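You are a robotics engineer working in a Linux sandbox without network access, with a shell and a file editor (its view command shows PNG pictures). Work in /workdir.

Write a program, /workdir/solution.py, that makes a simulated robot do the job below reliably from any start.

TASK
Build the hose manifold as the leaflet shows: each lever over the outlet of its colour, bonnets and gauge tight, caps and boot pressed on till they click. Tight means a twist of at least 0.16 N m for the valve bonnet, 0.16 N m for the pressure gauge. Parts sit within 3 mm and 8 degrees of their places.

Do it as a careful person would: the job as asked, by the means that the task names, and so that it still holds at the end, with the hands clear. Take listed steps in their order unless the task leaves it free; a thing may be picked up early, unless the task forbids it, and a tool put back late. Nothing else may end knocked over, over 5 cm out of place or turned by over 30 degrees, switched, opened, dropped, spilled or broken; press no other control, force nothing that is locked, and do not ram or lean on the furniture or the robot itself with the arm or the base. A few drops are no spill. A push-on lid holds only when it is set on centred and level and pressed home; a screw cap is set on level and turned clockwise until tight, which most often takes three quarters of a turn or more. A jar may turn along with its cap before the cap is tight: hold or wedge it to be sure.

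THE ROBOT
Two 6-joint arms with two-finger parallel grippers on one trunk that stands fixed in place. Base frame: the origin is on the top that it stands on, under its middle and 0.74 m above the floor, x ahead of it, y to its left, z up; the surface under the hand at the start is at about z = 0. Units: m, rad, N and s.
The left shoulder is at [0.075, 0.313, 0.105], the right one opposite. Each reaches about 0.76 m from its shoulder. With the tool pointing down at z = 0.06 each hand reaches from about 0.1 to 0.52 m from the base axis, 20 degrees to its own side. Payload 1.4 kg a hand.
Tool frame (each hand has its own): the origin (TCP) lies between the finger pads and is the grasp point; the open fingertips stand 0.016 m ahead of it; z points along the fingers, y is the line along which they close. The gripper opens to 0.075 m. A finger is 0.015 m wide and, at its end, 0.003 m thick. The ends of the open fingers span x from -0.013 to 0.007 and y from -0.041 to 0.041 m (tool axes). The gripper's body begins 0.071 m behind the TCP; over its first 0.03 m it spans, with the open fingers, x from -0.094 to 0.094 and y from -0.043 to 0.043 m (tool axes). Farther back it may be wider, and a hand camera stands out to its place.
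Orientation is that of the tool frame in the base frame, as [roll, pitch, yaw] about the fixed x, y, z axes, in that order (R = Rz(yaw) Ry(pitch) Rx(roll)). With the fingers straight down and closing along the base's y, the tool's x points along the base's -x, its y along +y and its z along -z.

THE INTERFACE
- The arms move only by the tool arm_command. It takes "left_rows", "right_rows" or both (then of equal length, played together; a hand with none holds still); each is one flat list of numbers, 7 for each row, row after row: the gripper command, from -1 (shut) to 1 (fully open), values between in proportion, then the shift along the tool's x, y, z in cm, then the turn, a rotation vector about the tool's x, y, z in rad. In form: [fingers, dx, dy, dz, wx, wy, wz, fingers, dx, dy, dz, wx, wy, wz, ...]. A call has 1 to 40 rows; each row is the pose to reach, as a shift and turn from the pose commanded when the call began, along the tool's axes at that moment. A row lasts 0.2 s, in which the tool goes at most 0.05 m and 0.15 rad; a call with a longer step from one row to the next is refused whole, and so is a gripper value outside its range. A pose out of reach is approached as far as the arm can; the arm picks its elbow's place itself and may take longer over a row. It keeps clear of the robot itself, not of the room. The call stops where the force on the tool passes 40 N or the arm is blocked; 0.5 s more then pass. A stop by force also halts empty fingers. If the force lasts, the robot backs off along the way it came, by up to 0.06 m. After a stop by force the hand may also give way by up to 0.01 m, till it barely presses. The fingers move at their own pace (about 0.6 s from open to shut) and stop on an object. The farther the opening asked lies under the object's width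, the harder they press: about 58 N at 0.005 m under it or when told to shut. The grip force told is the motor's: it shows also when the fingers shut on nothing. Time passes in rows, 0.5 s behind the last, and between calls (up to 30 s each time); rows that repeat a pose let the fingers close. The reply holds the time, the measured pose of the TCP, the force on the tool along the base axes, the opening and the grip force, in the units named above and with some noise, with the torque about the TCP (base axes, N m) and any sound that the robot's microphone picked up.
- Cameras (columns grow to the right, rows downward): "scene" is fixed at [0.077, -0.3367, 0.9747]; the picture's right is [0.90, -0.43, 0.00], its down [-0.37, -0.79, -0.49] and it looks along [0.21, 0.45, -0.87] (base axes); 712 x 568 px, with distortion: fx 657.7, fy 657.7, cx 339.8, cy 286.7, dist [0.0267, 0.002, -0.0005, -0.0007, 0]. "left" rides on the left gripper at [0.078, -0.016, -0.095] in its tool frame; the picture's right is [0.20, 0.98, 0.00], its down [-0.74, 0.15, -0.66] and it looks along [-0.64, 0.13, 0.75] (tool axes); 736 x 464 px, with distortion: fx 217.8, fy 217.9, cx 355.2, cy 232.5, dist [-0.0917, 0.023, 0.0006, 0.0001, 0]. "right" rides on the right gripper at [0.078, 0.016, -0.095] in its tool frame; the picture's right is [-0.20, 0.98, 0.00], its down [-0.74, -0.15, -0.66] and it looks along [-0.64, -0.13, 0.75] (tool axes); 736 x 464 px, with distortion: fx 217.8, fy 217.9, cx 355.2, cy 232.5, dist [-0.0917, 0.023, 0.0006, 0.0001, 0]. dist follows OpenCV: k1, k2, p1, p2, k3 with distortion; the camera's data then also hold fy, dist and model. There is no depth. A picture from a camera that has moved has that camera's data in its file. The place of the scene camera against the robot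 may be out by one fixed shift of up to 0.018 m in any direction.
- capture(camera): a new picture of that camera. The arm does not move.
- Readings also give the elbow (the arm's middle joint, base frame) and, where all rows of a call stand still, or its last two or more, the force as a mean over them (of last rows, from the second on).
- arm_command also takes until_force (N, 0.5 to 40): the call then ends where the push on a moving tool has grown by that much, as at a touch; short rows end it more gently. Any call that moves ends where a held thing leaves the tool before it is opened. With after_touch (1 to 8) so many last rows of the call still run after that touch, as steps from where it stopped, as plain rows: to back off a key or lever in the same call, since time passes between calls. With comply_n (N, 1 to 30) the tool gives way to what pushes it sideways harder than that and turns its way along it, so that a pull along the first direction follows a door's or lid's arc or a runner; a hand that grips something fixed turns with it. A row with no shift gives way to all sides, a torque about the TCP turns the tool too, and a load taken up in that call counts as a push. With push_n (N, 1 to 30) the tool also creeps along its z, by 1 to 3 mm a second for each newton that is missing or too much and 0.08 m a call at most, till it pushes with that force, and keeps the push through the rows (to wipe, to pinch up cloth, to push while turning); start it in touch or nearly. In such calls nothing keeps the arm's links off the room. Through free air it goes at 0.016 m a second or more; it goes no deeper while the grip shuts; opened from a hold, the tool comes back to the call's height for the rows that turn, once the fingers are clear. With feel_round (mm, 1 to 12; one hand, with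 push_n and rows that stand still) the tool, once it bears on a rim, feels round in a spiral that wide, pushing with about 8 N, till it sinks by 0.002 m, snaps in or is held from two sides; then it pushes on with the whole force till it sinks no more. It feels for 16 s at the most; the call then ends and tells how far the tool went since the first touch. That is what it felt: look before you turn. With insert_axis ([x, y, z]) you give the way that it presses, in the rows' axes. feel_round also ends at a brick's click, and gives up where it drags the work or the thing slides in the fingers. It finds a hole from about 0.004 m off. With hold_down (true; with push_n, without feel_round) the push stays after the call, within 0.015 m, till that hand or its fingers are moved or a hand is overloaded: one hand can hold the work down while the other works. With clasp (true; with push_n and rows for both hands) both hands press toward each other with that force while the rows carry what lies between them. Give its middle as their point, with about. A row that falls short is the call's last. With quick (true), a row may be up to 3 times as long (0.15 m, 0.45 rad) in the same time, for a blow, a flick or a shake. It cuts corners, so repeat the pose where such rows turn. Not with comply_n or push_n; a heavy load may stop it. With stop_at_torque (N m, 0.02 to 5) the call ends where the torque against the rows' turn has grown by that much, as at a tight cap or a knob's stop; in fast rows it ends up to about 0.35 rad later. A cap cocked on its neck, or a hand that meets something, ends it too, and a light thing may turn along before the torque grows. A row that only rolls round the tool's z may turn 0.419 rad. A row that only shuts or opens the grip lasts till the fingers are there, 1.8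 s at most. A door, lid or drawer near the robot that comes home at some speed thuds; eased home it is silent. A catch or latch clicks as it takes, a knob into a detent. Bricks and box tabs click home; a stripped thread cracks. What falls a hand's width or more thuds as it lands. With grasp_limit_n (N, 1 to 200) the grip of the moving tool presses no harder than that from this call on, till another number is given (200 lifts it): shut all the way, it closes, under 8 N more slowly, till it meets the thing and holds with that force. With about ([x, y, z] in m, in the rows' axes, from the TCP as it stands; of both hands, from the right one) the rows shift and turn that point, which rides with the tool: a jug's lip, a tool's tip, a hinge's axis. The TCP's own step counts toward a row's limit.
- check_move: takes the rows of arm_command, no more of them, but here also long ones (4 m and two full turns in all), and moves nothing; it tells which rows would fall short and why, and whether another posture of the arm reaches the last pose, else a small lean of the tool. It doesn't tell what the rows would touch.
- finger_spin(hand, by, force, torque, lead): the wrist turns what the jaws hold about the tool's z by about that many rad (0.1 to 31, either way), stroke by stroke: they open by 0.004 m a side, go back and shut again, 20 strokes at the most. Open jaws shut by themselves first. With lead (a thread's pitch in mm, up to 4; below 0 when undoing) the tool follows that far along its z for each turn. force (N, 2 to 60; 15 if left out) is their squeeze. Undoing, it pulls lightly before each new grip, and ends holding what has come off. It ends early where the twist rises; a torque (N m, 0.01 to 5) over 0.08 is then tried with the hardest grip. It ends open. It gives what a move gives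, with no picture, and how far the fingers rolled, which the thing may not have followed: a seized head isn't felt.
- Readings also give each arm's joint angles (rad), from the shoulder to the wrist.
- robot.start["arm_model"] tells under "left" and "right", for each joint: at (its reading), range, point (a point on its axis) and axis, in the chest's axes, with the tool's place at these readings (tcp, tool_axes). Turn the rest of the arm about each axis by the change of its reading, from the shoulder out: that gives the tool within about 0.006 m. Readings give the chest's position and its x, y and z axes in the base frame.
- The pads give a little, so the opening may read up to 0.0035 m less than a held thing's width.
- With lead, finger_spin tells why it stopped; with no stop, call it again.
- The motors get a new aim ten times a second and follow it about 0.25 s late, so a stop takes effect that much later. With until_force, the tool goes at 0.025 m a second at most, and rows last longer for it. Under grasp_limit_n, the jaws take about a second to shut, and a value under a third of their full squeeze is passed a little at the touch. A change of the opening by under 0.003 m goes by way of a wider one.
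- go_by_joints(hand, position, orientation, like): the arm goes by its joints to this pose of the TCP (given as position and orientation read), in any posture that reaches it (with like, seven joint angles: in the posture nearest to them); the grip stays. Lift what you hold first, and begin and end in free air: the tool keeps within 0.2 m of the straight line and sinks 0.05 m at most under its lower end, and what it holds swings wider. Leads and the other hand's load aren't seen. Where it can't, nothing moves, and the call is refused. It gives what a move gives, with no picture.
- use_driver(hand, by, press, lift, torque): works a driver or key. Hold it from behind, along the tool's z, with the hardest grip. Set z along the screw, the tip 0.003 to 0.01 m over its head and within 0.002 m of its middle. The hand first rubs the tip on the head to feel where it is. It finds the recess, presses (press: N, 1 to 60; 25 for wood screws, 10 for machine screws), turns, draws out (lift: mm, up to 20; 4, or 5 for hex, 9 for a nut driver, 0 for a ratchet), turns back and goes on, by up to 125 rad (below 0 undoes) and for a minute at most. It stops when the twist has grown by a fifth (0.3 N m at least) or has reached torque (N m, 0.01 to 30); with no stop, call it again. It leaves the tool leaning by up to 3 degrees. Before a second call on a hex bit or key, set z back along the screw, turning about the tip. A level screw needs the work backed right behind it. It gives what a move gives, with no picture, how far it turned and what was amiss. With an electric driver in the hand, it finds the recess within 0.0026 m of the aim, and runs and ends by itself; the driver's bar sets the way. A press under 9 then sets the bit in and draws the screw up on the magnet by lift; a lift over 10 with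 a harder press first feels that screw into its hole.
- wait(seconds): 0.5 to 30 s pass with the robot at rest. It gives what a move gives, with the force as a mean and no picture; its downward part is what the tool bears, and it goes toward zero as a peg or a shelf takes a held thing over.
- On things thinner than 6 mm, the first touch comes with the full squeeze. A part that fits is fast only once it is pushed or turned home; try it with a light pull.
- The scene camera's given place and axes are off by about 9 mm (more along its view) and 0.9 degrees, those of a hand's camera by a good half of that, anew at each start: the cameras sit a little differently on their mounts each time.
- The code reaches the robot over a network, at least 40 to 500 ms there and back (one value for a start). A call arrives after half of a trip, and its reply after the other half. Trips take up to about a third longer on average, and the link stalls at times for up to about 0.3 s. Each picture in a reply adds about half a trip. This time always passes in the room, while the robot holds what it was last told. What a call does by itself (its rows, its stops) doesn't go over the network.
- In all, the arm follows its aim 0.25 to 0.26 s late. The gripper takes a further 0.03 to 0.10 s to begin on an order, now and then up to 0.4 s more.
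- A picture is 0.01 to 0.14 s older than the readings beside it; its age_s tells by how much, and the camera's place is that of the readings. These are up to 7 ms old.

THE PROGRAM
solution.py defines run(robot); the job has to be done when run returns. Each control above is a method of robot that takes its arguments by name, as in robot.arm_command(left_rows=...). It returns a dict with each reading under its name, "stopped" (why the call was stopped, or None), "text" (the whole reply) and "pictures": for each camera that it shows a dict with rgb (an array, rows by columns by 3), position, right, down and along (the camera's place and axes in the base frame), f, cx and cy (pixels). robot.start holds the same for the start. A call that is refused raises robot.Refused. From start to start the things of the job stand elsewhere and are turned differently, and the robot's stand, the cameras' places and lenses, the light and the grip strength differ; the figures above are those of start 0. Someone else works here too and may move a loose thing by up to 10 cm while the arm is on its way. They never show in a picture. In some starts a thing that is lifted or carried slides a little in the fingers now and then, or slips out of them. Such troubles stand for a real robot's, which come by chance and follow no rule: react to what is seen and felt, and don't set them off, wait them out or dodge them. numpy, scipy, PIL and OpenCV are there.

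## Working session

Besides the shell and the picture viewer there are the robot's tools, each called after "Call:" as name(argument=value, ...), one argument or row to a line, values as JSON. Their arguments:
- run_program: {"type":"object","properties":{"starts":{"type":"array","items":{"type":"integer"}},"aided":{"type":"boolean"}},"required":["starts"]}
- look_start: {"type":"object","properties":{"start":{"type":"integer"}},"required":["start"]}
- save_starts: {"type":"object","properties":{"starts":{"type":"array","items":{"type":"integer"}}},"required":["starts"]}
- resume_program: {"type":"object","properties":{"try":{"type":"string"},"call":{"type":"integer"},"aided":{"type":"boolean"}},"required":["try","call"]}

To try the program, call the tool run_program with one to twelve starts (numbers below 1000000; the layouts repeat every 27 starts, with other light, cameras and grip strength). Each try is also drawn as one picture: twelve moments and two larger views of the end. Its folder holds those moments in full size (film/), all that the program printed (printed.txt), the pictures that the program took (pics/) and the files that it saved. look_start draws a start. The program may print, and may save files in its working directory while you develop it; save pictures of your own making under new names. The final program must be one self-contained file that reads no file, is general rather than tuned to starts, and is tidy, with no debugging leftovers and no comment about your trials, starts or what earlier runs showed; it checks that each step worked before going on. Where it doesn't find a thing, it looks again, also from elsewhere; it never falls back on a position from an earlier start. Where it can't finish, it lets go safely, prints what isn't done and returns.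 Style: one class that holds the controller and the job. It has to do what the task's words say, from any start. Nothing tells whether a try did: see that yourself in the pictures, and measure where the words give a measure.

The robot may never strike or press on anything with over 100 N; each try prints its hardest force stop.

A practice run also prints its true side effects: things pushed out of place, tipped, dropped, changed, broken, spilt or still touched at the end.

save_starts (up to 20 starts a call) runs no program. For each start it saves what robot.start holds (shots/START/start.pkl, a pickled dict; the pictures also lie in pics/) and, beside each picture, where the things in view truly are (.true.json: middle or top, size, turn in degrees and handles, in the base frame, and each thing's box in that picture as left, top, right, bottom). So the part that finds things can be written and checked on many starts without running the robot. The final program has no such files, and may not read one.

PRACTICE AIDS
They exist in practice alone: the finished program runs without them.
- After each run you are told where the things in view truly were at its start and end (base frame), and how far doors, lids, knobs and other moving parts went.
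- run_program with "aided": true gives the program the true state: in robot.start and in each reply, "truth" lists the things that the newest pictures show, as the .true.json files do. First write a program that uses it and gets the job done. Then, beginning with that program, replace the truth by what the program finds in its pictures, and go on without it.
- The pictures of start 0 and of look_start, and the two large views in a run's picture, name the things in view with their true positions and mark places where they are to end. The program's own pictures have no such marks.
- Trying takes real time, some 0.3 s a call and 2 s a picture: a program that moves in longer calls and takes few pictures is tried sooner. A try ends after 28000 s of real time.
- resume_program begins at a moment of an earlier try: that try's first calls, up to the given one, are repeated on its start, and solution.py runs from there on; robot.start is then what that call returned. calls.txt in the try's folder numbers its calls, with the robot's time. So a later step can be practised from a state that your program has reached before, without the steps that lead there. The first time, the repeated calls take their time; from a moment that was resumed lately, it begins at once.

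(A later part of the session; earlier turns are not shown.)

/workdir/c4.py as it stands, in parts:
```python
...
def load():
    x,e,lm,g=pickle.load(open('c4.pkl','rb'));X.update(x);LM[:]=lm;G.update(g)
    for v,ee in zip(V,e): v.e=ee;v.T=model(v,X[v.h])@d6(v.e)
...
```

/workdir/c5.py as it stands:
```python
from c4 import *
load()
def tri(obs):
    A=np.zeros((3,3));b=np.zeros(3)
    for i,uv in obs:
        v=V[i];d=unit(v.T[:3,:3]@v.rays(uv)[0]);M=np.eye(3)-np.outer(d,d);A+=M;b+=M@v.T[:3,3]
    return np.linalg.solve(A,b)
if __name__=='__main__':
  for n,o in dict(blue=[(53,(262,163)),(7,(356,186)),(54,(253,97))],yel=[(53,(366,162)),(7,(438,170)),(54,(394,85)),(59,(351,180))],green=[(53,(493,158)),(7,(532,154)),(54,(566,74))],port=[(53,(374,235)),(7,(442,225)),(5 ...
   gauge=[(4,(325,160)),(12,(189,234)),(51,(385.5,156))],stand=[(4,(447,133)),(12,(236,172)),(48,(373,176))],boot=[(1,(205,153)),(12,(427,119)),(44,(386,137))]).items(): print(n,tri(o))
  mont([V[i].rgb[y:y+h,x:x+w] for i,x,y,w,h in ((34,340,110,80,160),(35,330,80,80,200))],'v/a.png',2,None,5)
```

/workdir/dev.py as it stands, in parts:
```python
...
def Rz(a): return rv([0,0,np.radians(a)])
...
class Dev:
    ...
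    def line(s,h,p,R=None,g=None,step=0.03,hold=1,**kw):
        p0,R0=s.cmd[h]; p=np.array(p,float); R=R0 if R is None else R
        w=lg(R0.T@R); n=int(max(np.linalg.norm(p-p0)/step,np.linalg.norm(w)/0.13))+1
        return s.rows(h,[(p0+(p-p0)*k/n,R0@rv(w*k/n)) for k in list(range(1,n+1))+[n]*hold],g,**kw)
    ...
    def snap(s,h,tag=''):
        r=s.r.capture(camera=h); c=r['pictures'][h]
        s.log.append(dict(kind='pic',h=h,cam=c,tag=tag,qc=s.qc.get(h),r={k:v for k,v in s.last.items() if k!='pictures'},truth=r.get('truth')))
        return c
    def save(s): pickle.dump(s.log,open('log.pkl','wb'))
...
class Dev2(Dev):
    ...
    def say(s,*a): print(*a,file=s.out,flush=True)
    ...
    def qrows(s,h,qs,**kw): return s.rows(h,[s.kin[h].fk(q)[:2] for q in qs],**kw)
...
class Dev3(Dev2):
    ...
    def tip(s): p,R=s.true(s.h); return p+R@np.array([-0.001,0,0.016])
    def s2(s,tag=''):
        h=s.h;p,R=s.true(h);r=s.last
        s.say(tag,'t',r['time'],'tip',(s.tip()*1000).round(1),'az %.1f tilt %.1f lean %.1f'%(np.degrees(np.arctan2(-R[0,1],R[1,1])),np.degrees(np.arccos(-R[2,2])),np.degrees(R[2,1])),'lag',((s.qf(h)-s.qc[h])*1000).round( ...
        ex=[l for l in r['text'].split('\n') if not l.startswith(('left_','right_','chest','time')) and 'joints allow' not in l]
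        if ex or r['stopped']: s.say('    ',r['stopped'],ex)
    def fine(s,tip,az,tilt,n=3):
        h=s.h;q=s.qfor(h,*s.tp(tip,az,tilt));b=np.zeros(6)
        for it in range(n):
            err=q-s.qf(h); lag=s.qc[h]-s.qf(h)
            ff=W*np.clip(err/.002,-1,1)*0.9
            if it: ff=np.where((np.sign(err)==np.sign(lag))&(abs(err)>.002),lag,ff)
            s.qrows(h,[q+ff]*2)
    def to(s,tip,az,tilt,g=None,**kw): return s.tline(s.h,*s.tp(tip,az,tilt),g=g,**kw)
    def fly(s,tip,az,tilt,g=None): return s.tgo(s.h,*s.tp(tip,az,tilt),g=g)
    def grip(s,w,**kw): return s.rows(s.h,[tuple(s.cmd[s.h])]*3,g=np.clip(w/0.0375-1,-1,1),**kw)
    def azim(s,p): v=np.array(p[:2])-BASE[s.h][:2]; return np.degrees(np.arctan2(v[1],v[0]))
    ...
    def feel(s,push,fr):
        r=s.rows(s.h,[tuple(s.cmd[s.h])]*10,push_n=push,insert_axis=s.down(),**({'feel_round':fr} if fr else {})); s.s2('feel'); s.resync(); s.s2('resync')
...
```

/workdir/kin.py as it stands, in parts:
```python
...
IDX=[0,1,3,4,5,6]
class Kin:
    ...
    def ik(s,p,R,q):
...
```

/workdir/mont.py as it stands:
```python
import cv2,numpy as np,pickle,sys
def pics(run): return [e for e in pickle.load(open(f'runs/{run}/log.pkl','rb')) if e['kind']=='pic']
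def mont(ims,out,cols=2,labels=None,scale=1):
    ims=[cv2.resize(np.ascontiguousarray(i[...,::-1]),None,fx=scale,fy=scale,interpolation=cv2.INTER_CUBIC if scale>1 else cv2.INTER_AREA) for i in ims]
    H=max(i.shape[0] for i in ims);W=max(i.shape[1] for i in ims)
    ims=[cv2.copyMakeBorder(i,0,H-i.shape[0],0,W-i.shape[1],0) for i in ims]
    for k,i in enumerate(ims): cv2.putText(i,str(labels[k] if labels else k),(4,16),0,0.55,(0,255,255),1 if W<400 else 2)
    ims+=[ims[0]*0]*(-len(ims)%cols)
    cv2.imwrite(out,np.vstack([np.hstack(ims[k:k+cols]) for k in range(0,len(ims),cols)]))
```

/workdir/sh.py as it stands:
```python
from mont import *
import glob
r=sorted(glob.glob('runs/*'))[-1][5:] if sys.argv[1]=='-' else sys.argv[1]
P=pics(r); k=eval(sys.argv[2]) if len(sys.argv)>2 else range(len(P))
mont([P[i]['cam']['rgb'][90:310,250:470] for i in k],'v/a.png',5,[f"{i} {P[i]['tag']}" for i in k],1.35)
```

View /workdir/start0/pics/000_scene.png

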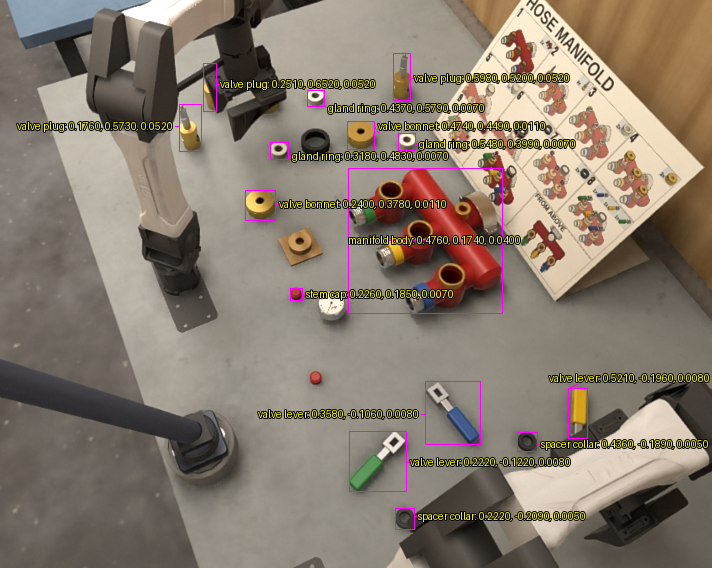

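```bash
cd /workdir; cat c4.py; cat c6.py; cat f1.py; ls v; python3 -c "
from mont import *
for r in ['004_start0','005_start0','007_start0','008_start0']:
    P=pics(r); print(r,len(P),[ (p['h'][0],p['tag']) for p in P])
"
```

```text
from c3 import *
import vis0
from scipy.sparse import lil_matrix
RY=rv([0,np.pi/2,0]);RX=rv([-np.pi/2,0,0])
def Rz(a): return rv([0,0,a])
G=dict(ring_r=16,ring_h=14,ring_i=7.5,bon_r=26,bon_h=22,bon_i=7.5,col_r=13.5,col_h=9,col_i=7.5,cap_r=9.5,cap_h=13,
 pl_r=16,pl_h=46,st_r=7,st_h=74,sq_x=5.5,sq_y=4.2,sq_h=93,pin_r=3.5,pin_h=104,
 boot_r=28,boot_i=21,boot_h=20,g_r=22,g_0=20,g_1=42,stand_p=30,stand_ph=4,stand_r=20,stand_i=7,stand_h=18,
 hub_x=14,hub_y=11.5,hub_h=16,slot_x=6,slot_y=4.5,grip_0=32,grip_1=88,grip_y=10,grip_z0=0,grip_z1=14,
 pitch=88,seat_r=20.5,seat_i=16.5,seat_z=70,hs_r=27,hs_z=58,pipe_x=60,pipe_r=27,pipe_z=36,pipe_l=125,port_x=95,port_r=12,port_i=6,port_z=80,band_r=21,band_0=45,band_1=62,band_z=36)
def shapes(G):
    g=type('g',(),{k:v/1000 for k,v in G.items()})
    body=[]
    for y in (-g.pitch,0,g.pitch):
        body+=[tube(g.seat_r,g.hs_z,g.seat_z,g.seat_i,at=(0,y,0),skip='BbS'),tube(g.hs_r,0.005,g.hs_z,at=(0,y,0),skip='BS'),tube(g.band_r,-g.band_1,-g.band_0,at=(0,y,g.band_z),R=RY),tube(0.018,-g.band_1-.022,0,at=(0,y,g.band_z),R=RY,skip='TBS')]
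    body+=[tube(g.pipe_r,-g.pipe_l,g.pipe_l,at=(g.pipe_x,0,g.pipe_z),R=RX,skip='TB'),tube(g.port_r,0.06,g.port_z,g.port_i,at=(g.port_x,0,0),skip='BbS')]
    return dict(ring=[tube(g.ring_r,0,g.ring_h,g.ring_i)],bonnet=[tube(g.bon_r,0,g.bon_h,g.bon_i,skip='b')],collar=[tube(g.col_r,0,g.col_h,g.col_i)],cap=[tube(g.cap_r,0,g.cap_h)],
     plug=[tube(g.pl_r,0,g.pl_h),tube(g.st_r,g.pl_h,g.st_h),box(g.sq_x,g.sq_y,g.st_h,g.sq_h),tube(g.pin_r,g.sq_h,g.pin_h)],
     boot=[tube(g.boot_r,0,g.boot_h,g.boot_i,skip='BS')],gauge=[tube(g.g_r,g.g_0,g.g_1)],stand=[box(g.stand_p,g.stand_p,0,g.stand_ph,skip='BS'),tube(g.stand_r,g.stand_ph,g.stand_h,g.stand_i,skip='b')],
     lever=[box(g.hub_x,g.hub_y,0,g.hub_h,(g.slot_x,g.slot_y),skip='b'),box((g.grip_1-g.grip_0)/2,g.grip_y,g.grip_z0,g.grip_z1,at=((g.grip_1+g.grip_0)/2,0,0))],body=body)
NM={'gland ring':'ring','valve bonnet':'bonnet','spacer collar':'collar','stem cap':'cap','valve plug':'plug'}
LM=[[NM[t['name']],np.array([*t['centre'][:2],np.radians(t.get('yaw',0))]),True] for t in T if t['name'] in NM]
PICS=pics('004_start0')+pics('005_start0')
X={'left':np.r_[np.radians([-1.25,.14,.84,-.83,-2.25,2.07]),-.004,0,-.008,0,0,0,np.zeros(6)],'right':np.r_[np.radians([.26,.86,1.31,.37,.39,-2.78]),0,.003,0,np.radians([-.6,-.25,-.37]),np.zeros(6)]}
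V=[]
for p in PICS:
    v=View(p['cam']);gmask(v);v.h=p['h'];v.q=np.array(p['r'][v.h+'_joint angles'])[IDX];v.qc=p['qc'];v.g=grav(K[v.h],v.q);v.e=np.zeros(6);V.append(v)
    _,_,v.Ps,v.As=K[v.h].fk(v.q)
def model(v,x):
    dq=x[:6]+x[12:18]*v.g*0.1;T=np.eye(4)
    for i in range(6):
        R=rv(v.As[i]*dq[i]);T=T@pose(v.Ps[i]-R@v.Ps[i],R)
    return T@v.T0@d6(x[6:12])
def lp(l): return pose([l[0],l[1],0],Rz(l[2]))
def cand(solids,eye):
    h=vis0.hidden;vis0.hidden=lambda s,P,e:np.zeros(len(P),bool)
    for s in solids: s['n']=40
    r=edges(solids,eye,1);vis0.hidden=h;return r
def observe(w,maxd=0.3):
    S=shapes(G);obs=[]
    for i,v in enumerate(V):
        v.T=model(v,X[v.h])@d6(v.e)
        for j,(n,l,known) in enumerate(LM):
            Tl=lp(l);C=inv(v.T)@Tl;eye=inv(C)[:3,3]
            if np.linalg.norm(eye)>maxd*(1.3 if n in('ring','bonnet','body') else 1) or C[2,3]<0.05: continue
            P,D=cand(S[n],eye);uv=v.px(ap(C,P));t=unit(v.px(ap(C,P+D*1e-4))-uv);nn=np.c_[t[:,1],-t[:,0]]
            ok=(uv[:,0]>6)&(uv[:,0]<728)&(uv[:,1]>6)&(uv[:,1]<400)&~hidden(S[n],P,eye)
            if ok.sum()<10: continue
            ok[ok]=v.free[uv[ok,1].astype(int),uv[ok,0].astype(int)]
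            if ok.sum()<15: continue
            d,c=measure(v,uv[ok],nn[ok],w);obs.append((i,j,ok,uv[ok]+nn[ok]*d[:,None],nn[ok],c))
    return obs
def ba(w,free_shape=(),sig=(0.001,0.003),maxd=0.3,sag=0.05):
    obs=observe(w,maxd);keys=list(free_shape);nV=len(V);nL=len(LM)
    oX={'left':0,'right':18};oV=36;oL=oV+6*nV;oG=oL+3*nL;N=oG+len(keys)
    H=np.zeros((N,N));b=np.zeros(N);S=shapes(G);Sk=[shapes({**G,k:G[k]+0.01}) for k in keys];allr=[]
    for i,j,ok,q,n,c in obs:
        v=V[i];name,l,_=LM[j];eye=inv(inv(v.T)@lp(l))[:3,3];P=cand(S[name],eye)[0][ok]
        f=lambda T,l,P:((v.px(ap(inv(T)@lp(l),P))-q)*n).sum(1)
        r=f(v.T,l,P);e=1e-5;cols=[];idx=[];allr.append(r[c>0.5])
        if not hasattr(v,'dT') or v.dT[0] is not v.T: v.dT=[v.T]+[model(v,X[v.h]+np.eye(18)[k]*e)@d6(v.e) for k in range(18)]
        for k in range(18): cols.append((f(v.dT[k+1],l,P)-r)/e);idx.append(oX[v.h]+k)
        for k in range(6): cols.append((f(v.T@d6(np.eye(6)[k]*e),l,P)-r)/e);idx.append(oV+6*i+k)
        for k in range(3): cols.append((f(v.T,l+np.eye(3)[k]*e,P)-r)/e*(k<2 or name in('plug','lever','body','stand')));idx.append(oL+3*j+k)
        for k,s in enumerate(Sk):
            if all(np.allclose(a['r'],b_['r'],0,1e-9) and a['z0']==b_['z0'] and a['z1']==b_['z1'] and a['h']==b_['h'] and (a['T']==b_['T']).all() for a,b_ in zip(s[name],S[name])): continue
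            cols.append((f(v.T,l,cand(s[name],eye)[0][ok])-r)/0.01);idx.append(oG+k)
        J=np.array(cols).T;wt=c/(1+(r/(0.25*w))**2)
        H[np.ix_(idx,idx)]+=J.T@(J*wt[:,None]);b[idx]-=J.T@(r*wt)
    pr=np.r_[[.1]*6,[.006]*3,[.02]*3,[sag]*6]
    x0=np.r_[X['left'],X['right'],np.ravel([v.e for v in V]),np.ravel([np.r_[l[1][:2]-L0[j],0] if l[2] else np.zeros(3) for j,l in enumerate(LM)]),np.zeros(len(keys))]
    s=np.r_[pr,pr,np.tile([sig[0]]*3+[sig[1]]*3,nV),np.ravel([[.0003,.0003,.3] if l[2] else [.05,.05,.3] for l in LM]),[1.]*len(keys)]
    dx=np.linalg.solve(H+np.diag(1/s**2),b-x0/s**2)
    X['left']+=dx[:18];X['right']+=dx[18:36]
    for i,v in enumerate(V): v.e=v.e+dx[oV+6*i:oV+6*i+6];v.T=model(v,X[v.h])@d6(v.e)
    for j,l in enumerate(LM): l[1]=l[1]+dx[oL+3*j:oL+3*j+3]
    for k,key in enumerate(keys): G[key]+=dx[oG+k]
    print('w',w,'obs',len(obs),'med',np.median(abs(np.concatenate(allr))).round(3))
L0=[l[1][:2].copy() for l in LM]
def report():
    for h in X: x=X[h];print(h,'dq',np.degrees(x[:6]).round(2),'mount',(x[6:9]*1000).round(1),np.degrees(x[9:12]).round(2),'sag',(x[12:18]*100).round(1),'view rms',(np.array([v.e for v in V if v.h==h]).std(0)*[1000,1000,1000,57,57,57]).round(2))
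def save(): pickle.dump((X,[v.e for v in V],LM,G),open('c4.pkl','wb'))
def load():
    x,e,lm,g=pickle.load(open('c4.pkl','rb'));X.update(x);LM[:]=lm;G.update(g)
    for v,ee in zip(V,e): v.e=ee;v.T=model(v,X[v.h])@d6(v.e)
if __name__=='__main__':
    for w in (8,8,6,6,4,4,3,3): ba(w,sig=(0.0003,0.001))
    report()
    for w in (3,3,2,2): ba(w,[k for k in G if k.startswith(('ring','bon','col','cap','pl_'))])
    report();print({k:round(float(v),1) for k,v in list(G.items())[:13]});save()
    S=shapes(G);items=[(S[n],lp(l)) for n,l,_ in LM]
    mont([draw(V[i],items)[:300] for i in (1,4,12,19,34,39,53,82)],'v/a.png')
from c5 import *
import c4
G.update(pitch=90,seat_z=70,port_x=87,port_z=79,g_1=40,g_0=20,boot_h=18)
def lever(c,yaw):
    a=np.radians(yaw+90);return np.array([c[0]-0.037*np.cos(a),c[1]-0.037*np.sin(a),a])
LM+=[['body',np.array([.443,.171,np.radians(3)]),False],['gauge',np.array([.263,.128,0]),False],['stand',np.array([.2714,.2695,0]),False],['boot',np.array([.386,.468,0]),False],
 ['lever',lever([.222,-.122],-69+180),False],['lever',lever([.358,-.106],10+180),False]]
c4.L0[:]=[l[1][:2].copy() for l in LM]
for l in LM: 
    if l[0]=='plug': l[1][2]+=np.pi/2
for w in (6,5,4,3): ba(w,sig=(.0005,.0015))
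ks=list(G)
for w in (5,5,4,4,3,3,2,2,2): ba(w,ks,sig=(.0007,.002),maxd=0.26)
report();print({k:round(float(v),1) for k,v in G.items()});print([(n,l.round(4)[:2],np.degrees(l[2]).round(1)) for n,l,_ in LM if n in('plug','body','gauge','stand','boot','lever')])
pickle.dump((X,[v.e for v in V],LM,G),open('c6.pkl','wb'))
S=shapes(G);items=[(S[n],lp(l)) for n,l,_ in LM]
mont([draw(V[i],items,2,r) for i,r in ((34,(290,100,180,180)),(44,(290,50,180,180)),(48,(290,80,180,180)),(52,(290,80,180,180)),(53,(200,60,180,180)),(54,(300,30,180,180)),(56,(280,80,180,180)),(74,(290,50,180,180)),(80,(250,100,180,180)),(76,(250,100,180,180)),(70,(290,100,180,180)),(42,(290,100,180,180)))],'v/a.png',4)
from dev import *
import cv2,sys
st=pickle.load(open('shots/0/start.pkl','rb'));k=Kin(st['arm_model']['left'],np.array([0.0001,0,0.1051]))
L=[e for e in pickle.load(open('runs/009_start0/log.pkl','rb')) if e['kind']=='move'][-91:]
Q=np.array([k.ik(np.array(e['r']['left_position']),Rot.from_euler('xyz',e['r']['left_orientation']).as_matrix(),e['qc'])[0] for e in L]);C=np.array([e['qc'] for e in L])
im=np.full((700,1200,3),255,np.uint8)
for j in range(6):
    ox,oy=200+400*(j%3),175+350*(j//3)
    for t in range(-30,31,10): cv2.line(im,(ox+t*5,oy-160),(ox+t*5,oy+160),(0,0,0) if t==0 else (210,210,210));cv2.line(im,(ox-180,oy+t*5),(ox+180,oy+t*5),(0,0,0) if t==0 else (210,210,210))
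    for i in range(1,len(L)): cv2.circle(im,(int(ox+(C[i,j]-Q[i-1,j])*5000),int(oy-(Q[i,j]-Q[i-1,j])*5000)),2,(0,0,255) if i<=45 else (255,0,0),-1)
cv2.imwrite('v/a.png',im)
a.png
b.png
body0.png
leaf0.png
m0.png
m12.png
m16.png
m20.png
m24.png
m4.png
m8.png
o14.png
o20.png
o26.png
o8.png
004_start0 32 [('l', 'near'), ('l', 'near'), ('l', 'near'), ('l', 'near'), ('l', 'near'), ('l', 'near'), ('l', 'far'), ('l', 'far'), ('l', 'far'), ('l', 'far'), ('l', 'far'), ('l', 'far'), ('l', 'roll'), ('l', 'roll'), ('l', 'roll'), ('l', 'roll'), ('l', 'roll'), ('l', 'roll'), ('r', 'near'), ('r', 'near'), ('r', 'near'), ('r', 'near'), ('r', 'far'), ('r', 'far'), ('r', 'far'), ('r', 'far'), ('r', 'roll'), ('r', 'roll'), ('r', 'roll'), ('r', 'roll'), ('r', 'roll'), ('r', 'roll')]
005_start0 53 [('l', 'plug'), ('l', 'plug'), ('l', 'plug'), ('l', 'plug'), ('l', 'ring'), ('l', 'ring'), ('l', 'ring'), ('l', 'ring'), ('l', 'bonnet'), ('l', 'bonnet'), ('l', 'bonnet'), ('l', 'boot'), ('l', 'boot'), ('l', 'boot'), ('l', 'stand'), ('l', 'stand'), ('l', 'stand'), ('l', 'gauge'), ('l', 'gauge'), ('l', 'gauge'), ('l', 'gauge'), ('l', 'body'), ('l', 'body'), ('l', 'body'), ('l', 'body'), ('l', 'body'), ('l', 'body'), ('l', 'body'), ('l', 'body'), ('l', 'body'), ('l', 'body'), ('l', 'body'), ('l', 'body'), ('l', 'body'), ('l', 'body'), ('l', 'body'), ('l', 'body'), ('l', 'cap'), ('l', 'cap'), ('l', 'cap'), ('r', 'lever'), ('r', 'lever'), ('r', 'lever'), ('r', 'lever'), ('r', 'lever'), ('r', 'lever'), ('r', 'lever'), ('r', 'lever'), ('r', 'lever'), ('r', 'collar'), ('r', 'collar'), ('r', 'collar'), ('r', 'collar')]
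007_start0 6 [('l', ''), ('l', ''), ('l', ''), ('l', ''), ('l', ''), ('l', '')]
008_start0 16 [('l', 'at'), ('l', 'gripped'), ('l', 'held'), ('l', 'over'), ('l', 142), ('l', 110), ('l', 'in'), ('l', 'out'), ('l', 'at'), ('l', 'gripped'), ('l', 'held'), ('l', 'over'), ('l', 104), ('l', 88), ('l', 'in'), ('l', 'out')]
```

View /workdir/v/leaf0.png

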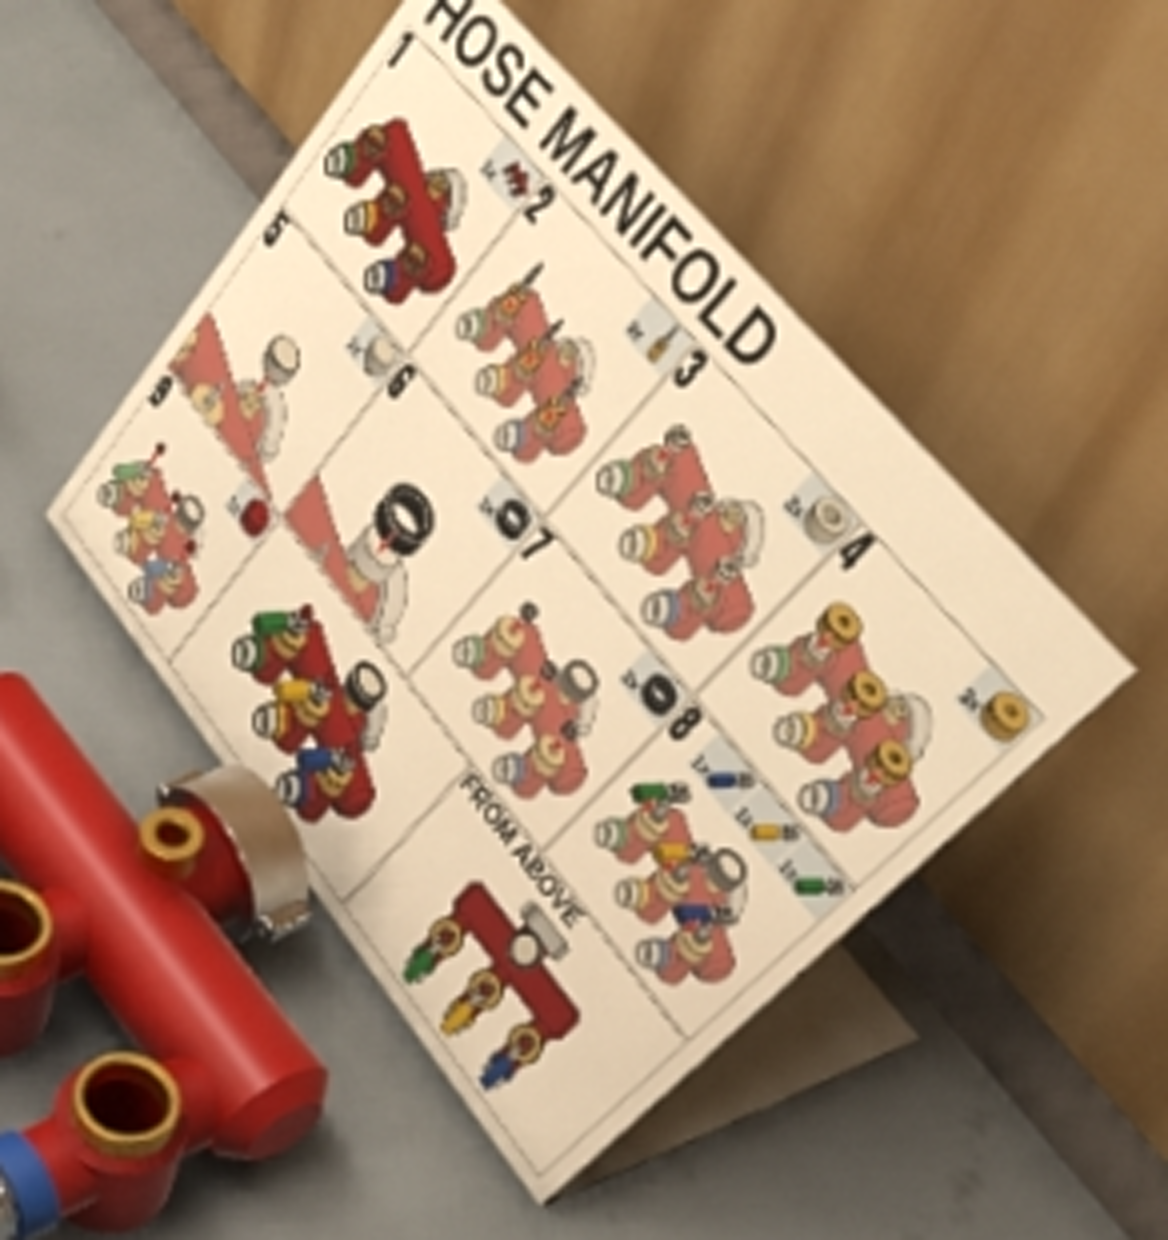

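```bash
cd /workdir; cat c3.py; python3 -c "
from mont import *
P=pics('008_start0')
mont([P[i]['cam']['rgb'] for i in (0,3,9,11)],'v/a.png',2)
"
```

```text
from c2 import *
from kin import Kin, IDX
st=pickle.load(open('shots/0/start.pkl','rb'))
K={h:Kin(st['arm_model'][h],np.array([0.0001,0,0.1051])) for h in ('left','right')}
O=pickle.load(open('c2.pkl','rb'))
def tool(r,h): return pose(r[h+'_position'],Rot.from_euler('xyz',r[h+'_orientation']).as_matrix())
def corr(k,q,dq):
    a=k.fk(q);b=k.fk(q+dq);return pose(b[0],b[1])@inv(pose(a[0],a[1]))
def grav(k,q):
    p,R,Ps,As=k.fk(q)
    ms=[(1.5,(Ps[1]+Ps[2])/2,2),(1.0,(Ps[2]+Ps[3])/2,3),(0.45,Ps[4],4),(0.4,Ps[5],5),(0.7,p-R[:,2]*0.09,6)]
    return np.array([sum(m*As[i]@np.cross(c-Ps[i],[0,0,-9.81]) for m,c,n in ms if n>i) for i in range(6)])
if __name__=='__main__':
 for h in ('left','right'):
  D=[o for o in O if o[1]==h and o[2][0]>=4]; k=K[h]
  for o in D[:3]:
    q=np.array(o[5][h+'_joint angles'])[IDX]; p,R=k.fk(q)[:2]; print('fk-read',(p-o[5][h+'_position'])*1000,'mount',(inv(tool(o[5],h))@o[4])[:3,3],grav(k,q).round(1))
  for mode in (0,1,2):
    def f(x):
        r=[]
        for o in D:
            q=np.array(o[5][h+'_joint angles'])[IDX]
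            dq=x[:6]+(mode>0)*x[12:18]*grav(k,q)*0.1+(mode>1)*x[18:24]*np.clip((o[6]-q)/0.005,-1,1)*0.1
            E=inv(o[3])@corr(k,q,dq)@o[4]@d6(x[6:12])
            r.append(np.r_[E[:3,3]*1000,np.degrees(lg(E[:3,:3]))*4])
        return np.r_[np.ravel(r),x[:6]/0.1,x[6:9]/0.006,x[9:12]/0.02,x[12:]/0.1]
    r=least_squares(f,np.zeros(24))
    e=r.fun[:6*len(D)].reshape(-1,6)/[1,1,1,4,4,4]
    print(h,mode,'dq',np.degrees(r.x[:6]).round(2),'mount',(r.x[6:9]*1000).round(1),np.degrees(r.x[9:12]).round(2),'sag',(r.x[12:18]*100).round(1),'bl',(r.x[18:]*100).round(1),'rms',e.std(0).round(2))
```

View /workdir/v/a.png

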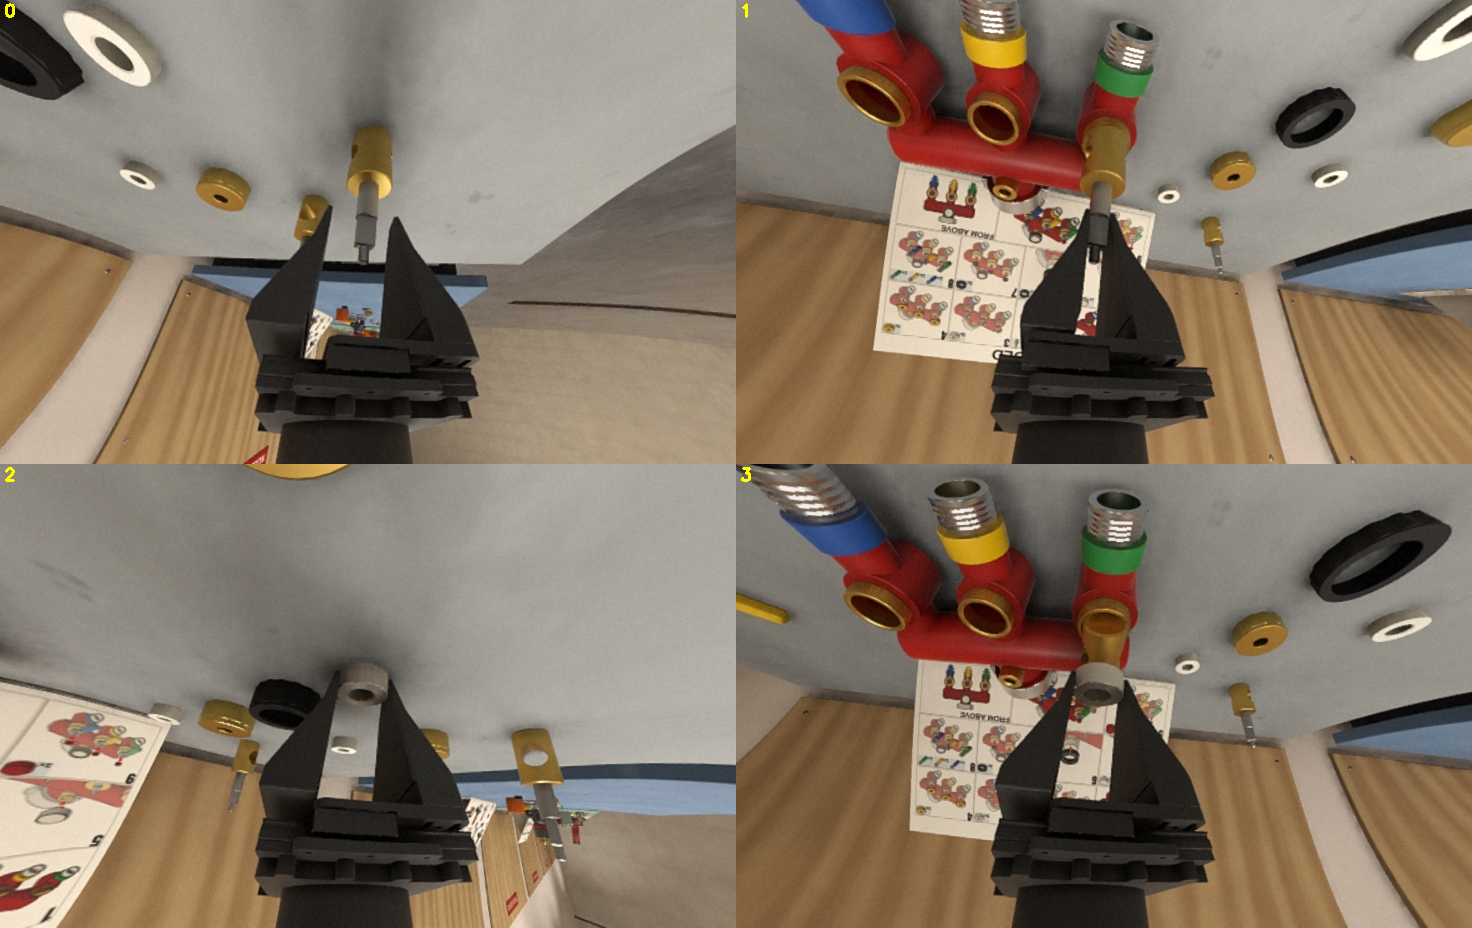

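```bash
cd /workdir; cat >> dev.py <<'EOF'
class Dev4(Dev3):
    def tr(s,name,tag='',near=None):
        s.snap(s.h,tag); T=[t for t in s.log[-1]['truth'] or [] if t['name']==name]
        if not T: s.say('   no',name); return None
        p=s.tip() if near is None else near
        t=min(T,key=lambda t:np.linalg.norm(np.array(t['centre'])-p)); s.say('   ',tag,name,t['centre'],'yaw',t.get('yaw'),'tilt',t.get('tilt'),t['foot_top_z']); return np.array(t['centre'])
    def pick2(s,name,xy,z,az,tilt,w,top=0.06,hi=0.135,**kw):
        s.fly([*xy,hi],az,tilt,g=np.clip(w/0.0375-1,-1,1)); s.to([*xy,top],az,tilt); s.fine([*xy,top],az,tilt,1); s.to([*xy,z+.003],az,tilt); s.fine([*xy,z],az,tilt); s.s2('at'); s.grip(0,**kw); s.s2('gripped'); s.tr(name,'gripped')
    def over(s,name,xy,z,az,tilt,n=2,off=(0,0)):
        aim=np.array([*xy,z]); s.to(aim,az,tilt); 
        for i in range(n):
            s.fine(aim,az,tilt,2); c=s.tr(name,'over')
            if c is not None: aim[:2]=s.tip()[:2]+np.array(xy)+off-c[:2]
        s.fine(aim,az,tilt,2); s.s2('over'); s.tr(name,'over'); return aim
B0=np.array([0.4452,0.1712]); BR=Rz(3.4)[:2,:2]
SEAT=[B0+BR@[0,y] for y in (0.0926,0,-0.0926)]; PORT=B0+BR@[0.084,0]
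EOF
cat > solution.py <<'EOF'
import sys; sys.path.insert(0,'/workdir')
from dev import *
def run(robot):
    s=Dev4(robot)
    try:
        S=SEAT[0]; a=s.azim(S); T=12
        xy=(0.176,0.573); az=s.azim(xy)
        s.line('left',s.cmd['left'][0]+[0,0,0.04])
        s.pick2('valve plug',xy,0.053,az,T,0.05,top=0.09)
        s.to([*xy,0.145],az,T); s.tr('valve plug','held')
        s.fly([*S,0.145],a,T)
        aim=s.over('valve plug',S,0.130,a,T,off=(0.002,0.0015))
        s.feel(8,5); s.tr('valve plug','felt')
        s.to([*s.tip()[:2],0.08],a,T,step=0.01); s.s2('down'); s.tr('valve plug','down')
        s.grip(0.03); s.tr('valve plug','rel'); s.to([*S,0.14],a,T); s.tr('valve plug','out')
        xy=(0.318,0.483); az=s.azim(xy)
        s.pick2('gland ring',xy,0.005,az,T,0.06)
        s.to([*xy,0.14],az,T); s.fly([*S,0.14],a,T)
        aim=s.over('gland ring',S,0.125,a,T)
        aim[2]=0.113; s.to(aim,a,T); s.fine(aim,a,T,2); s.s2('pin'); s.tr('gland ring','pin')
        s.feel(6,3); s.tr('gland ring','felt')
        s.grip(0.05); s.tr('gland ring','rel'); s.to([*S,0.14],a,T); s.tr('gland ring','out')
    finally: s.save()
EOF
```

```text
(no output)
```

Call:
run_program(
  starts=[0],
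  aided=true,
)

```text
start 0: the program ran to its end; ended at 102 s after 64 calls; force stops 0; side effects: none; picture: runs/010_start0/film.png
truly, at the start (base frame, m): manifold body middle [0.476, 0.174, 0.04], turned -87.0 degrees; valve plug middle [0.176, 0.573, 0.052], turned 69.0 degrees; gland ring middle [0.437, 0.579, 0.007], turned 124.0 degrees; spacer collar middle [0.436, -0.189, 0.005], turned -149.0 degrees; valve lever middle [0.222, -0.122, 0.008], turned -69.0 degrees; valve plug middle [0.251, 0.652, 0.052], turned -1.0 degrees; gland ring middle [0.318, 0.483, 0.007], turned 70.0 degrees; spacer collar middle [0.248, -0.268, 0.005], turned -165.0 degrees; valve lever middle [0.521, -0.196, 0.008], turned 142.0 degrees; valve plug middle [0.598, 0.52, 0.052], turned -126.0 degrees; gland ring middle [0.548, 0.399, 0.007], turned 88.0 degrees; spacer collar middle [0.222, -0.209, 0.005], turned 43.0 degrees; valve lever middle [0.358, -0.106, 0.008], turned 10.0 degrees; valve bonnet middle [0.24, 0.378, 0.011], turned 92.0 degrees; stem cap middle [0.226, 0.185, 0.007], turned -16.0 degrees; valve bonnet middle [0.474, 0.449, 0.011], turned 129.0 degrees
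truly, at the end (base frame, m): manifold body middle [0.476, 0.174, 0.04], turned -87.0 degrees; valve plug middle [0.419, 0.273, 0.111], turned -1.0 degrees; gland ring middle [0.437, 0.579, 0.007], turned 124.0 degrees; spacer collar middle [0.436, -0.189, 0.005], turned -149.0 degrees; valve lever middle [0.222, -0.122, 0.008], turned -69.0 degrees; gland ring middle [0.46, 0.215, 0.007], turned -15.0 degrees; spacer collar middle [0.248, -0.268, 0.005], turned -165.0 degrees; valve lever middle [0.521, -0.196, 0.008], turned 142.0 degrees; valve plug middle [0.598, 0.52, 0.052], turned -126.0 degrees; gland ring middle [0.548, 0.399, 0.007], turned 88.0 degrees; spacer collar middle [0.222, -0.209, 0.005], turned 43.0 degrees; valve lever middle [0.358, -0.106, 0.008], turned 10.0 degrees; valve bonnet middle [0.24, 0.378, 0.011], turned 92.0 degrees; stem cap middle [0.226, 0.185, 0.007], turned -16.0 degrees; valve bonnet middle [0.474, 0.449, 0.011], turned 129.0 degrees; stem cap middle [0.194, 0.034, 0.007], turned -19.0 degrees
  ! None ['the left tool went since the first touch: [0.0014, -0.0014, 0.0001]']
  ! None ['the left tool went since the first touch: [-0.0001, -0.0002, 0.0]']
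```

```bash
cd /workdir; cat runs/010*/out.txt; python3 sh.py -
```

```text
at t 11.1 tip [175.8 572.3  51.3] az 67.0 tilt 11.9 lean -0.1 lag [ -2.   3. -15.  10.  -8.  -7.] F [1.5, 2.3, 2.3] Mz -0.08 w 0.0499 0.1
gripped t 12.8 tip [175.1 572.3  51.2] az 67.1 tilt 11.9 lean 0.2 lag [ -1.   2. -14.  10.  -3.  -7.] F [-0.1, 2.0, 2.4] Mz -0.01 w 0.0131 57.5
    gripped valve plug [0.178, 0.572, 0.052] yaw 69.0 tilt 1 [0.0, 0.104]
    held valve plug [0.177, 0.571, 0.138] yaw 69.0 tilt 2 [0.085, 0.19]
    over valve plug [0.436, 0.265, 0.131] yaw -3.0 tilt 0 [0.079, 0.183]
    over valve plug [0.44, 0.264, 0.13] yaw -3.0 tilt 0 [0.078, 0.182]
over t 26.7 tip [447.3 262.8 128.2] az -5.7 tilt 12.1 lean -0.0 lag [-5. 20. 15.  7.  0. -3.] F [4.8, 0.0, -0.4] Mz 0.02 w 0.0131 56.9
    over valve plug [0.443, 0.264, 0.13] yaw -3.0 tilt 0 [0.078, 0.183]
feel t 45.5 tip [449.  260.6 119.9] az -6.1 tilt 14.6 lean 0.8 lag [  8. -27. 117. -94.  16.  -3.] F [0.9, 3.2, 15.7] Mz -0.1 w 0.0131 57.6
     None ['the left tool went since the first touch: [0.0014, -0.0014, 0.0001]']
resync t 46.4 tip [448.7 261.6 121.2] az -6.0 tilt 14.7 lean 1.1 lag [-1. -1. -4.  5.  4.  1.] F [-0.7, 0.6, 1.9] Mz -0.03 w 0.0131 58.0
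    felt valve plug [0.445, 0.263, 0.124] yaw -4.0 tilt 2 [0.072, 0.177]
down t 48.5 tip [447.3 263.1 119.4] az -5.7 tilt 16.0 lean 0.8 lag [  3. -75. -47.  52.  13.  -5.] F [0.6, 0.3, 19.0] Mz -0.05 w 0.0131 57.7
    down valve plug [0.443, 0.263, 0.124] yaw -3.0 tilt 3 [0.071, 0.177]
    rel valve plug [0.447, 0.255, 0.126] yaw -3.0 tilt 9 [0.071, 0.18]
    out valve plug [0.418, 0.273, 0.111] yaw -1.0 tilt 33 [0.057, 0.165]
at t 62.1 tip [318.1 483.2   4.6] az 35.4 tilt 12.0 lean 0.1 lag [ 4. 15.  1.  8.  2. -2.] F [4.9, 1.0, -0.6] Mz -0.03 w 0.0602 0.0
gripped t 63.6 tip [318.1 483.2   4.8] az 35.5 tilt 12.0 lean 0.1 lag [ 4. 15.  0.  9.  2. -0.] F [3.0, 0.9, 0.1] Mz -0.04 w 0.0307 58.4
    gripped gland ring [0.319, 0.482, 0.007] yaw 70.0 tilt 1 [0.0, 0.015]
    over gland ring [0.435, 0.265, 0.125] yaw 30.0 tilt 0 [0.118, 0.132]
    over gland ring [0.44, 0.264, 0.129] yaw 30.0 tilt 0 [0.122, 0.136]
over t 76.8 tip [443.7 263.2 123.4] az -5.5 tilt 11.7 lean 0.1 lag [ -4.  23.  13.  -2.  -1. -12.] F [0.0, -0.3, -2.9] Mz -0.01 w 0.0307 58.3
    over gland ring [0.44, 0.264, 0.126] yaw 30.0 tilt 0 [0.119, 0.133]
pin t 80.5 tip [444.4 263.9 118.5] az -5.3 tilt 12.9 lean 0.0 lag [ -1. -33. -31.  19.   3.   4.] F [5.4, -0.8, 12.2] Mz 0.05 w 0.0307 57.8
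    pin gland ring [0.44, 0.264, 0.123] yaw 30.0 tilt 1 [0.115, 0.13]
feel t 97.6 tip [444.7 263.1 118.6] az -5.7 tilt 14.5 lean 0.2 lag [  3. -62.  12. -22.   5.  -0.] F [0.8, -0.5, 10.6] Mz 0.04 w 0.0307 58.3
     None ['the left tool went since the first touch: [-0.0001, -0.0002, 0.0]']
resync t 98.5 tip [444.9 263.3 119.3] az -5.7 tilt 14.6 lean 0.3 lag [ 0. -1. -1.  0.  2.  0.] F [0.6, 0.4, 1.0] Mz -0.01 w 0.0307 57.9
    felt gland ring [0.441, 0.264, 0.123] yaw 30.0 tilt 3 [0.115, 0.131]
    rel gland ring [0.46, 0.215, 0.007] yaw -15.0 tilt 180 [0.0, 0.014]
    out gland ring [0.46, 0.215, 0.007] yaw -15.0 tilt 180 [0.0, 0.014]
```

```bash
cd /workdir; cat > solution.py <<'EOF'
import sys; sys.path.insert(0,'/workdir')
from dev import *
def run(robot):
    s=Dev4(robot)
    try:
        S=SEAT[0]; a=s.azim(S); T=15
        s.line('left',s.cmd['left'][0]+[0,0,0.04])
        s.fly([*S,0.135],a,T); q=s.qc['left'].copy()
        sg=np.array([1,1,-1,1,1,1])
        for d,n in ((.0015,36),(-.0015,56),(.003,28),(-.003,28)):
            for i in range(n):
                q=q+d*sg; s.qrows('left',[q])
                if i%9==8: s.snap('left','step')
    finally: s.save()
EOF
cat > f2.py <<'EOF'
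from dev import *
import cv2,sys,glob
st=pickle.load(open('shots/0/start.pkl','rb'));k=Kin(st['arm_model']['left'],np.array([0.0001,0,0.1051]))
L=[e for e in pickle.load(open(sorted(glob.glob('runs/*'))[-1]+'/log.pkl','rb')) if e['kind']=='move'][2:]
Q=np.array([k.ik(np.array(e['r']['left_position']),Rot.from_euler('xyz',e['r']['left_orientation']).as_matrix(),e['qc'])[0] for e in L]);C=np.array([e['qc'] for e in L])
J=np.array([np.array(e['r']['left_joint angles'])[IDX] for e in L]);print((Q-J).std(0)*1000,np.diff([e['r']['time'] for e in L])[:9])
im=np.full((900,1350,3),255,np.uint8)
for j in range(6):
    ox,oy=225+450*(j%3),225+450*(j//3);c0=(C[:,j].max()+C[:,j].min())/2
    for t in range(-40,41,10): cv2.line(im,(ox+t*5,oy-200),(ox+t*5,oy+200),(0,0,0) if t==0 else (210,210,210));cv2.line(im,(ox-200,oy+t*5),(ox+200,oy+t*5),(0,0,0) if t==0 else (210,210,210))
    for i in range(len(L)): cv2.circle(im,(int(ox+(C[i,j]-c0)*5000),int(oy-(Q[i,j]-c0)*5000)),2,(0,0,255) if i<=36 else (255,0,0) if i<=92 else (0,160,0) if i<=120 else (0,0,0),-1)
cv2.imwrite('v/a.png',im)
EOF
```

```text
(no output)
```

Call:
run_program(
  starts=[0],
)

```text
start 0: the program ran to its end; ended at 143 s after 166 calls; force stops 0; side effects: none; picture: runs/011_start0/film.png
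truly, at the start (base frame, m): manifold body middle [0.476, 0.174, 0.04], turned -87.0 degrees; valve plug middle [0.176, 0.573, 0.052], turned 69.0 degrees; gland ring middle [0.437, 0.579, 0.007], turned 124.0 degrees; spacer collar middle [0.436, -0.189, 0.005], turned -149.0 degrees; valve lever middle [0.222, -0.122, 0.008], turned -69.0 degrees; valve plug middle [0.251, 0.652, 0.052], turned -1.0 degrees; gland ring middle [0.318, 0.483, 0.007], turned 70.0 degrees; spacer collar middle [0.248, -0.268, 0.005], turned -165.0 degrees; valve lever middle [0.521, -0.196, 0.008], turned 142.0 degrees; valve plug middle [0.598, 0.52, 0.052], turned -126.0 degrees; gland ring middle [0.548, 0.399, 0.007], turned 88.0 degrees; spacer collar middle [0.222, -0.209, 0.005], turned 43.0 degrees; valve lever middle [0.358, -0.106, 0.008], turned 10.0 degrees; valve bonnet middle [0.24, 0.378, 0.011], turned 92.0 degrees; stem cap middle [0.226, 0.185, 0.007], turned -16.0 degrees; valve bonnet middle [0.474, 0.449, 0.011], turned 129.0 degrees
truly, at the end (base frame, m): manifold body middle [0.476, 0.174, 0.04], turned -87.0 degrees; gland ring middle [0.437, 0.579, 0.007], turned 124.0 degrees; spacer collar middle [0.436, -0.189, 0.005], turned -149.0 degrees; valve lever middle [0.222, -0.122, 0.008], turned -69.0 degrees; gland ring middle [0.318, 0.483, 0.007], turned 70.0 degrees; spacer collar middle [0.248, -0.268, 0.005], turned -165.0 degrees; valve lever middle [0.521, -0.196, 0.008], turned 142.0 degrees; valve plug middle [0.598, 0.52, 0.052], turned -126.0 degrees; gland ring middle [0.548, 0.399, 0.007], turned 88.0 degrees; spacer collar middle [0.222, -0.209, 0.005], turned 43.0 degrees; valve lever middle [0.358, -0.106, 0.008], turned 10.0 degrees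; valve bonnet middle [0.24, 0.378, 0.011], turned 92.0 degrees; stem cap middle [0.226, 0.185, 0.007], turned -16.0 degrees; valve bonnet middle [0.474, 0.449, 0.011], turned 129.0 degrees; stem cap middle [0.194, 0.034, 0.007], turned -19.0 degrees; valve bonnet middle [0.344, 0.61, 0.011], turned 46.0 degrees
```

```bash
cd /workdir; python3 f2.py
```

```text
[0.7099 0.9718 1.2544 1.1012 0.9136 0.9007] [1.1 0.9 0.9 0.9 1.  0.9 0.9 0.9 1.2]
```

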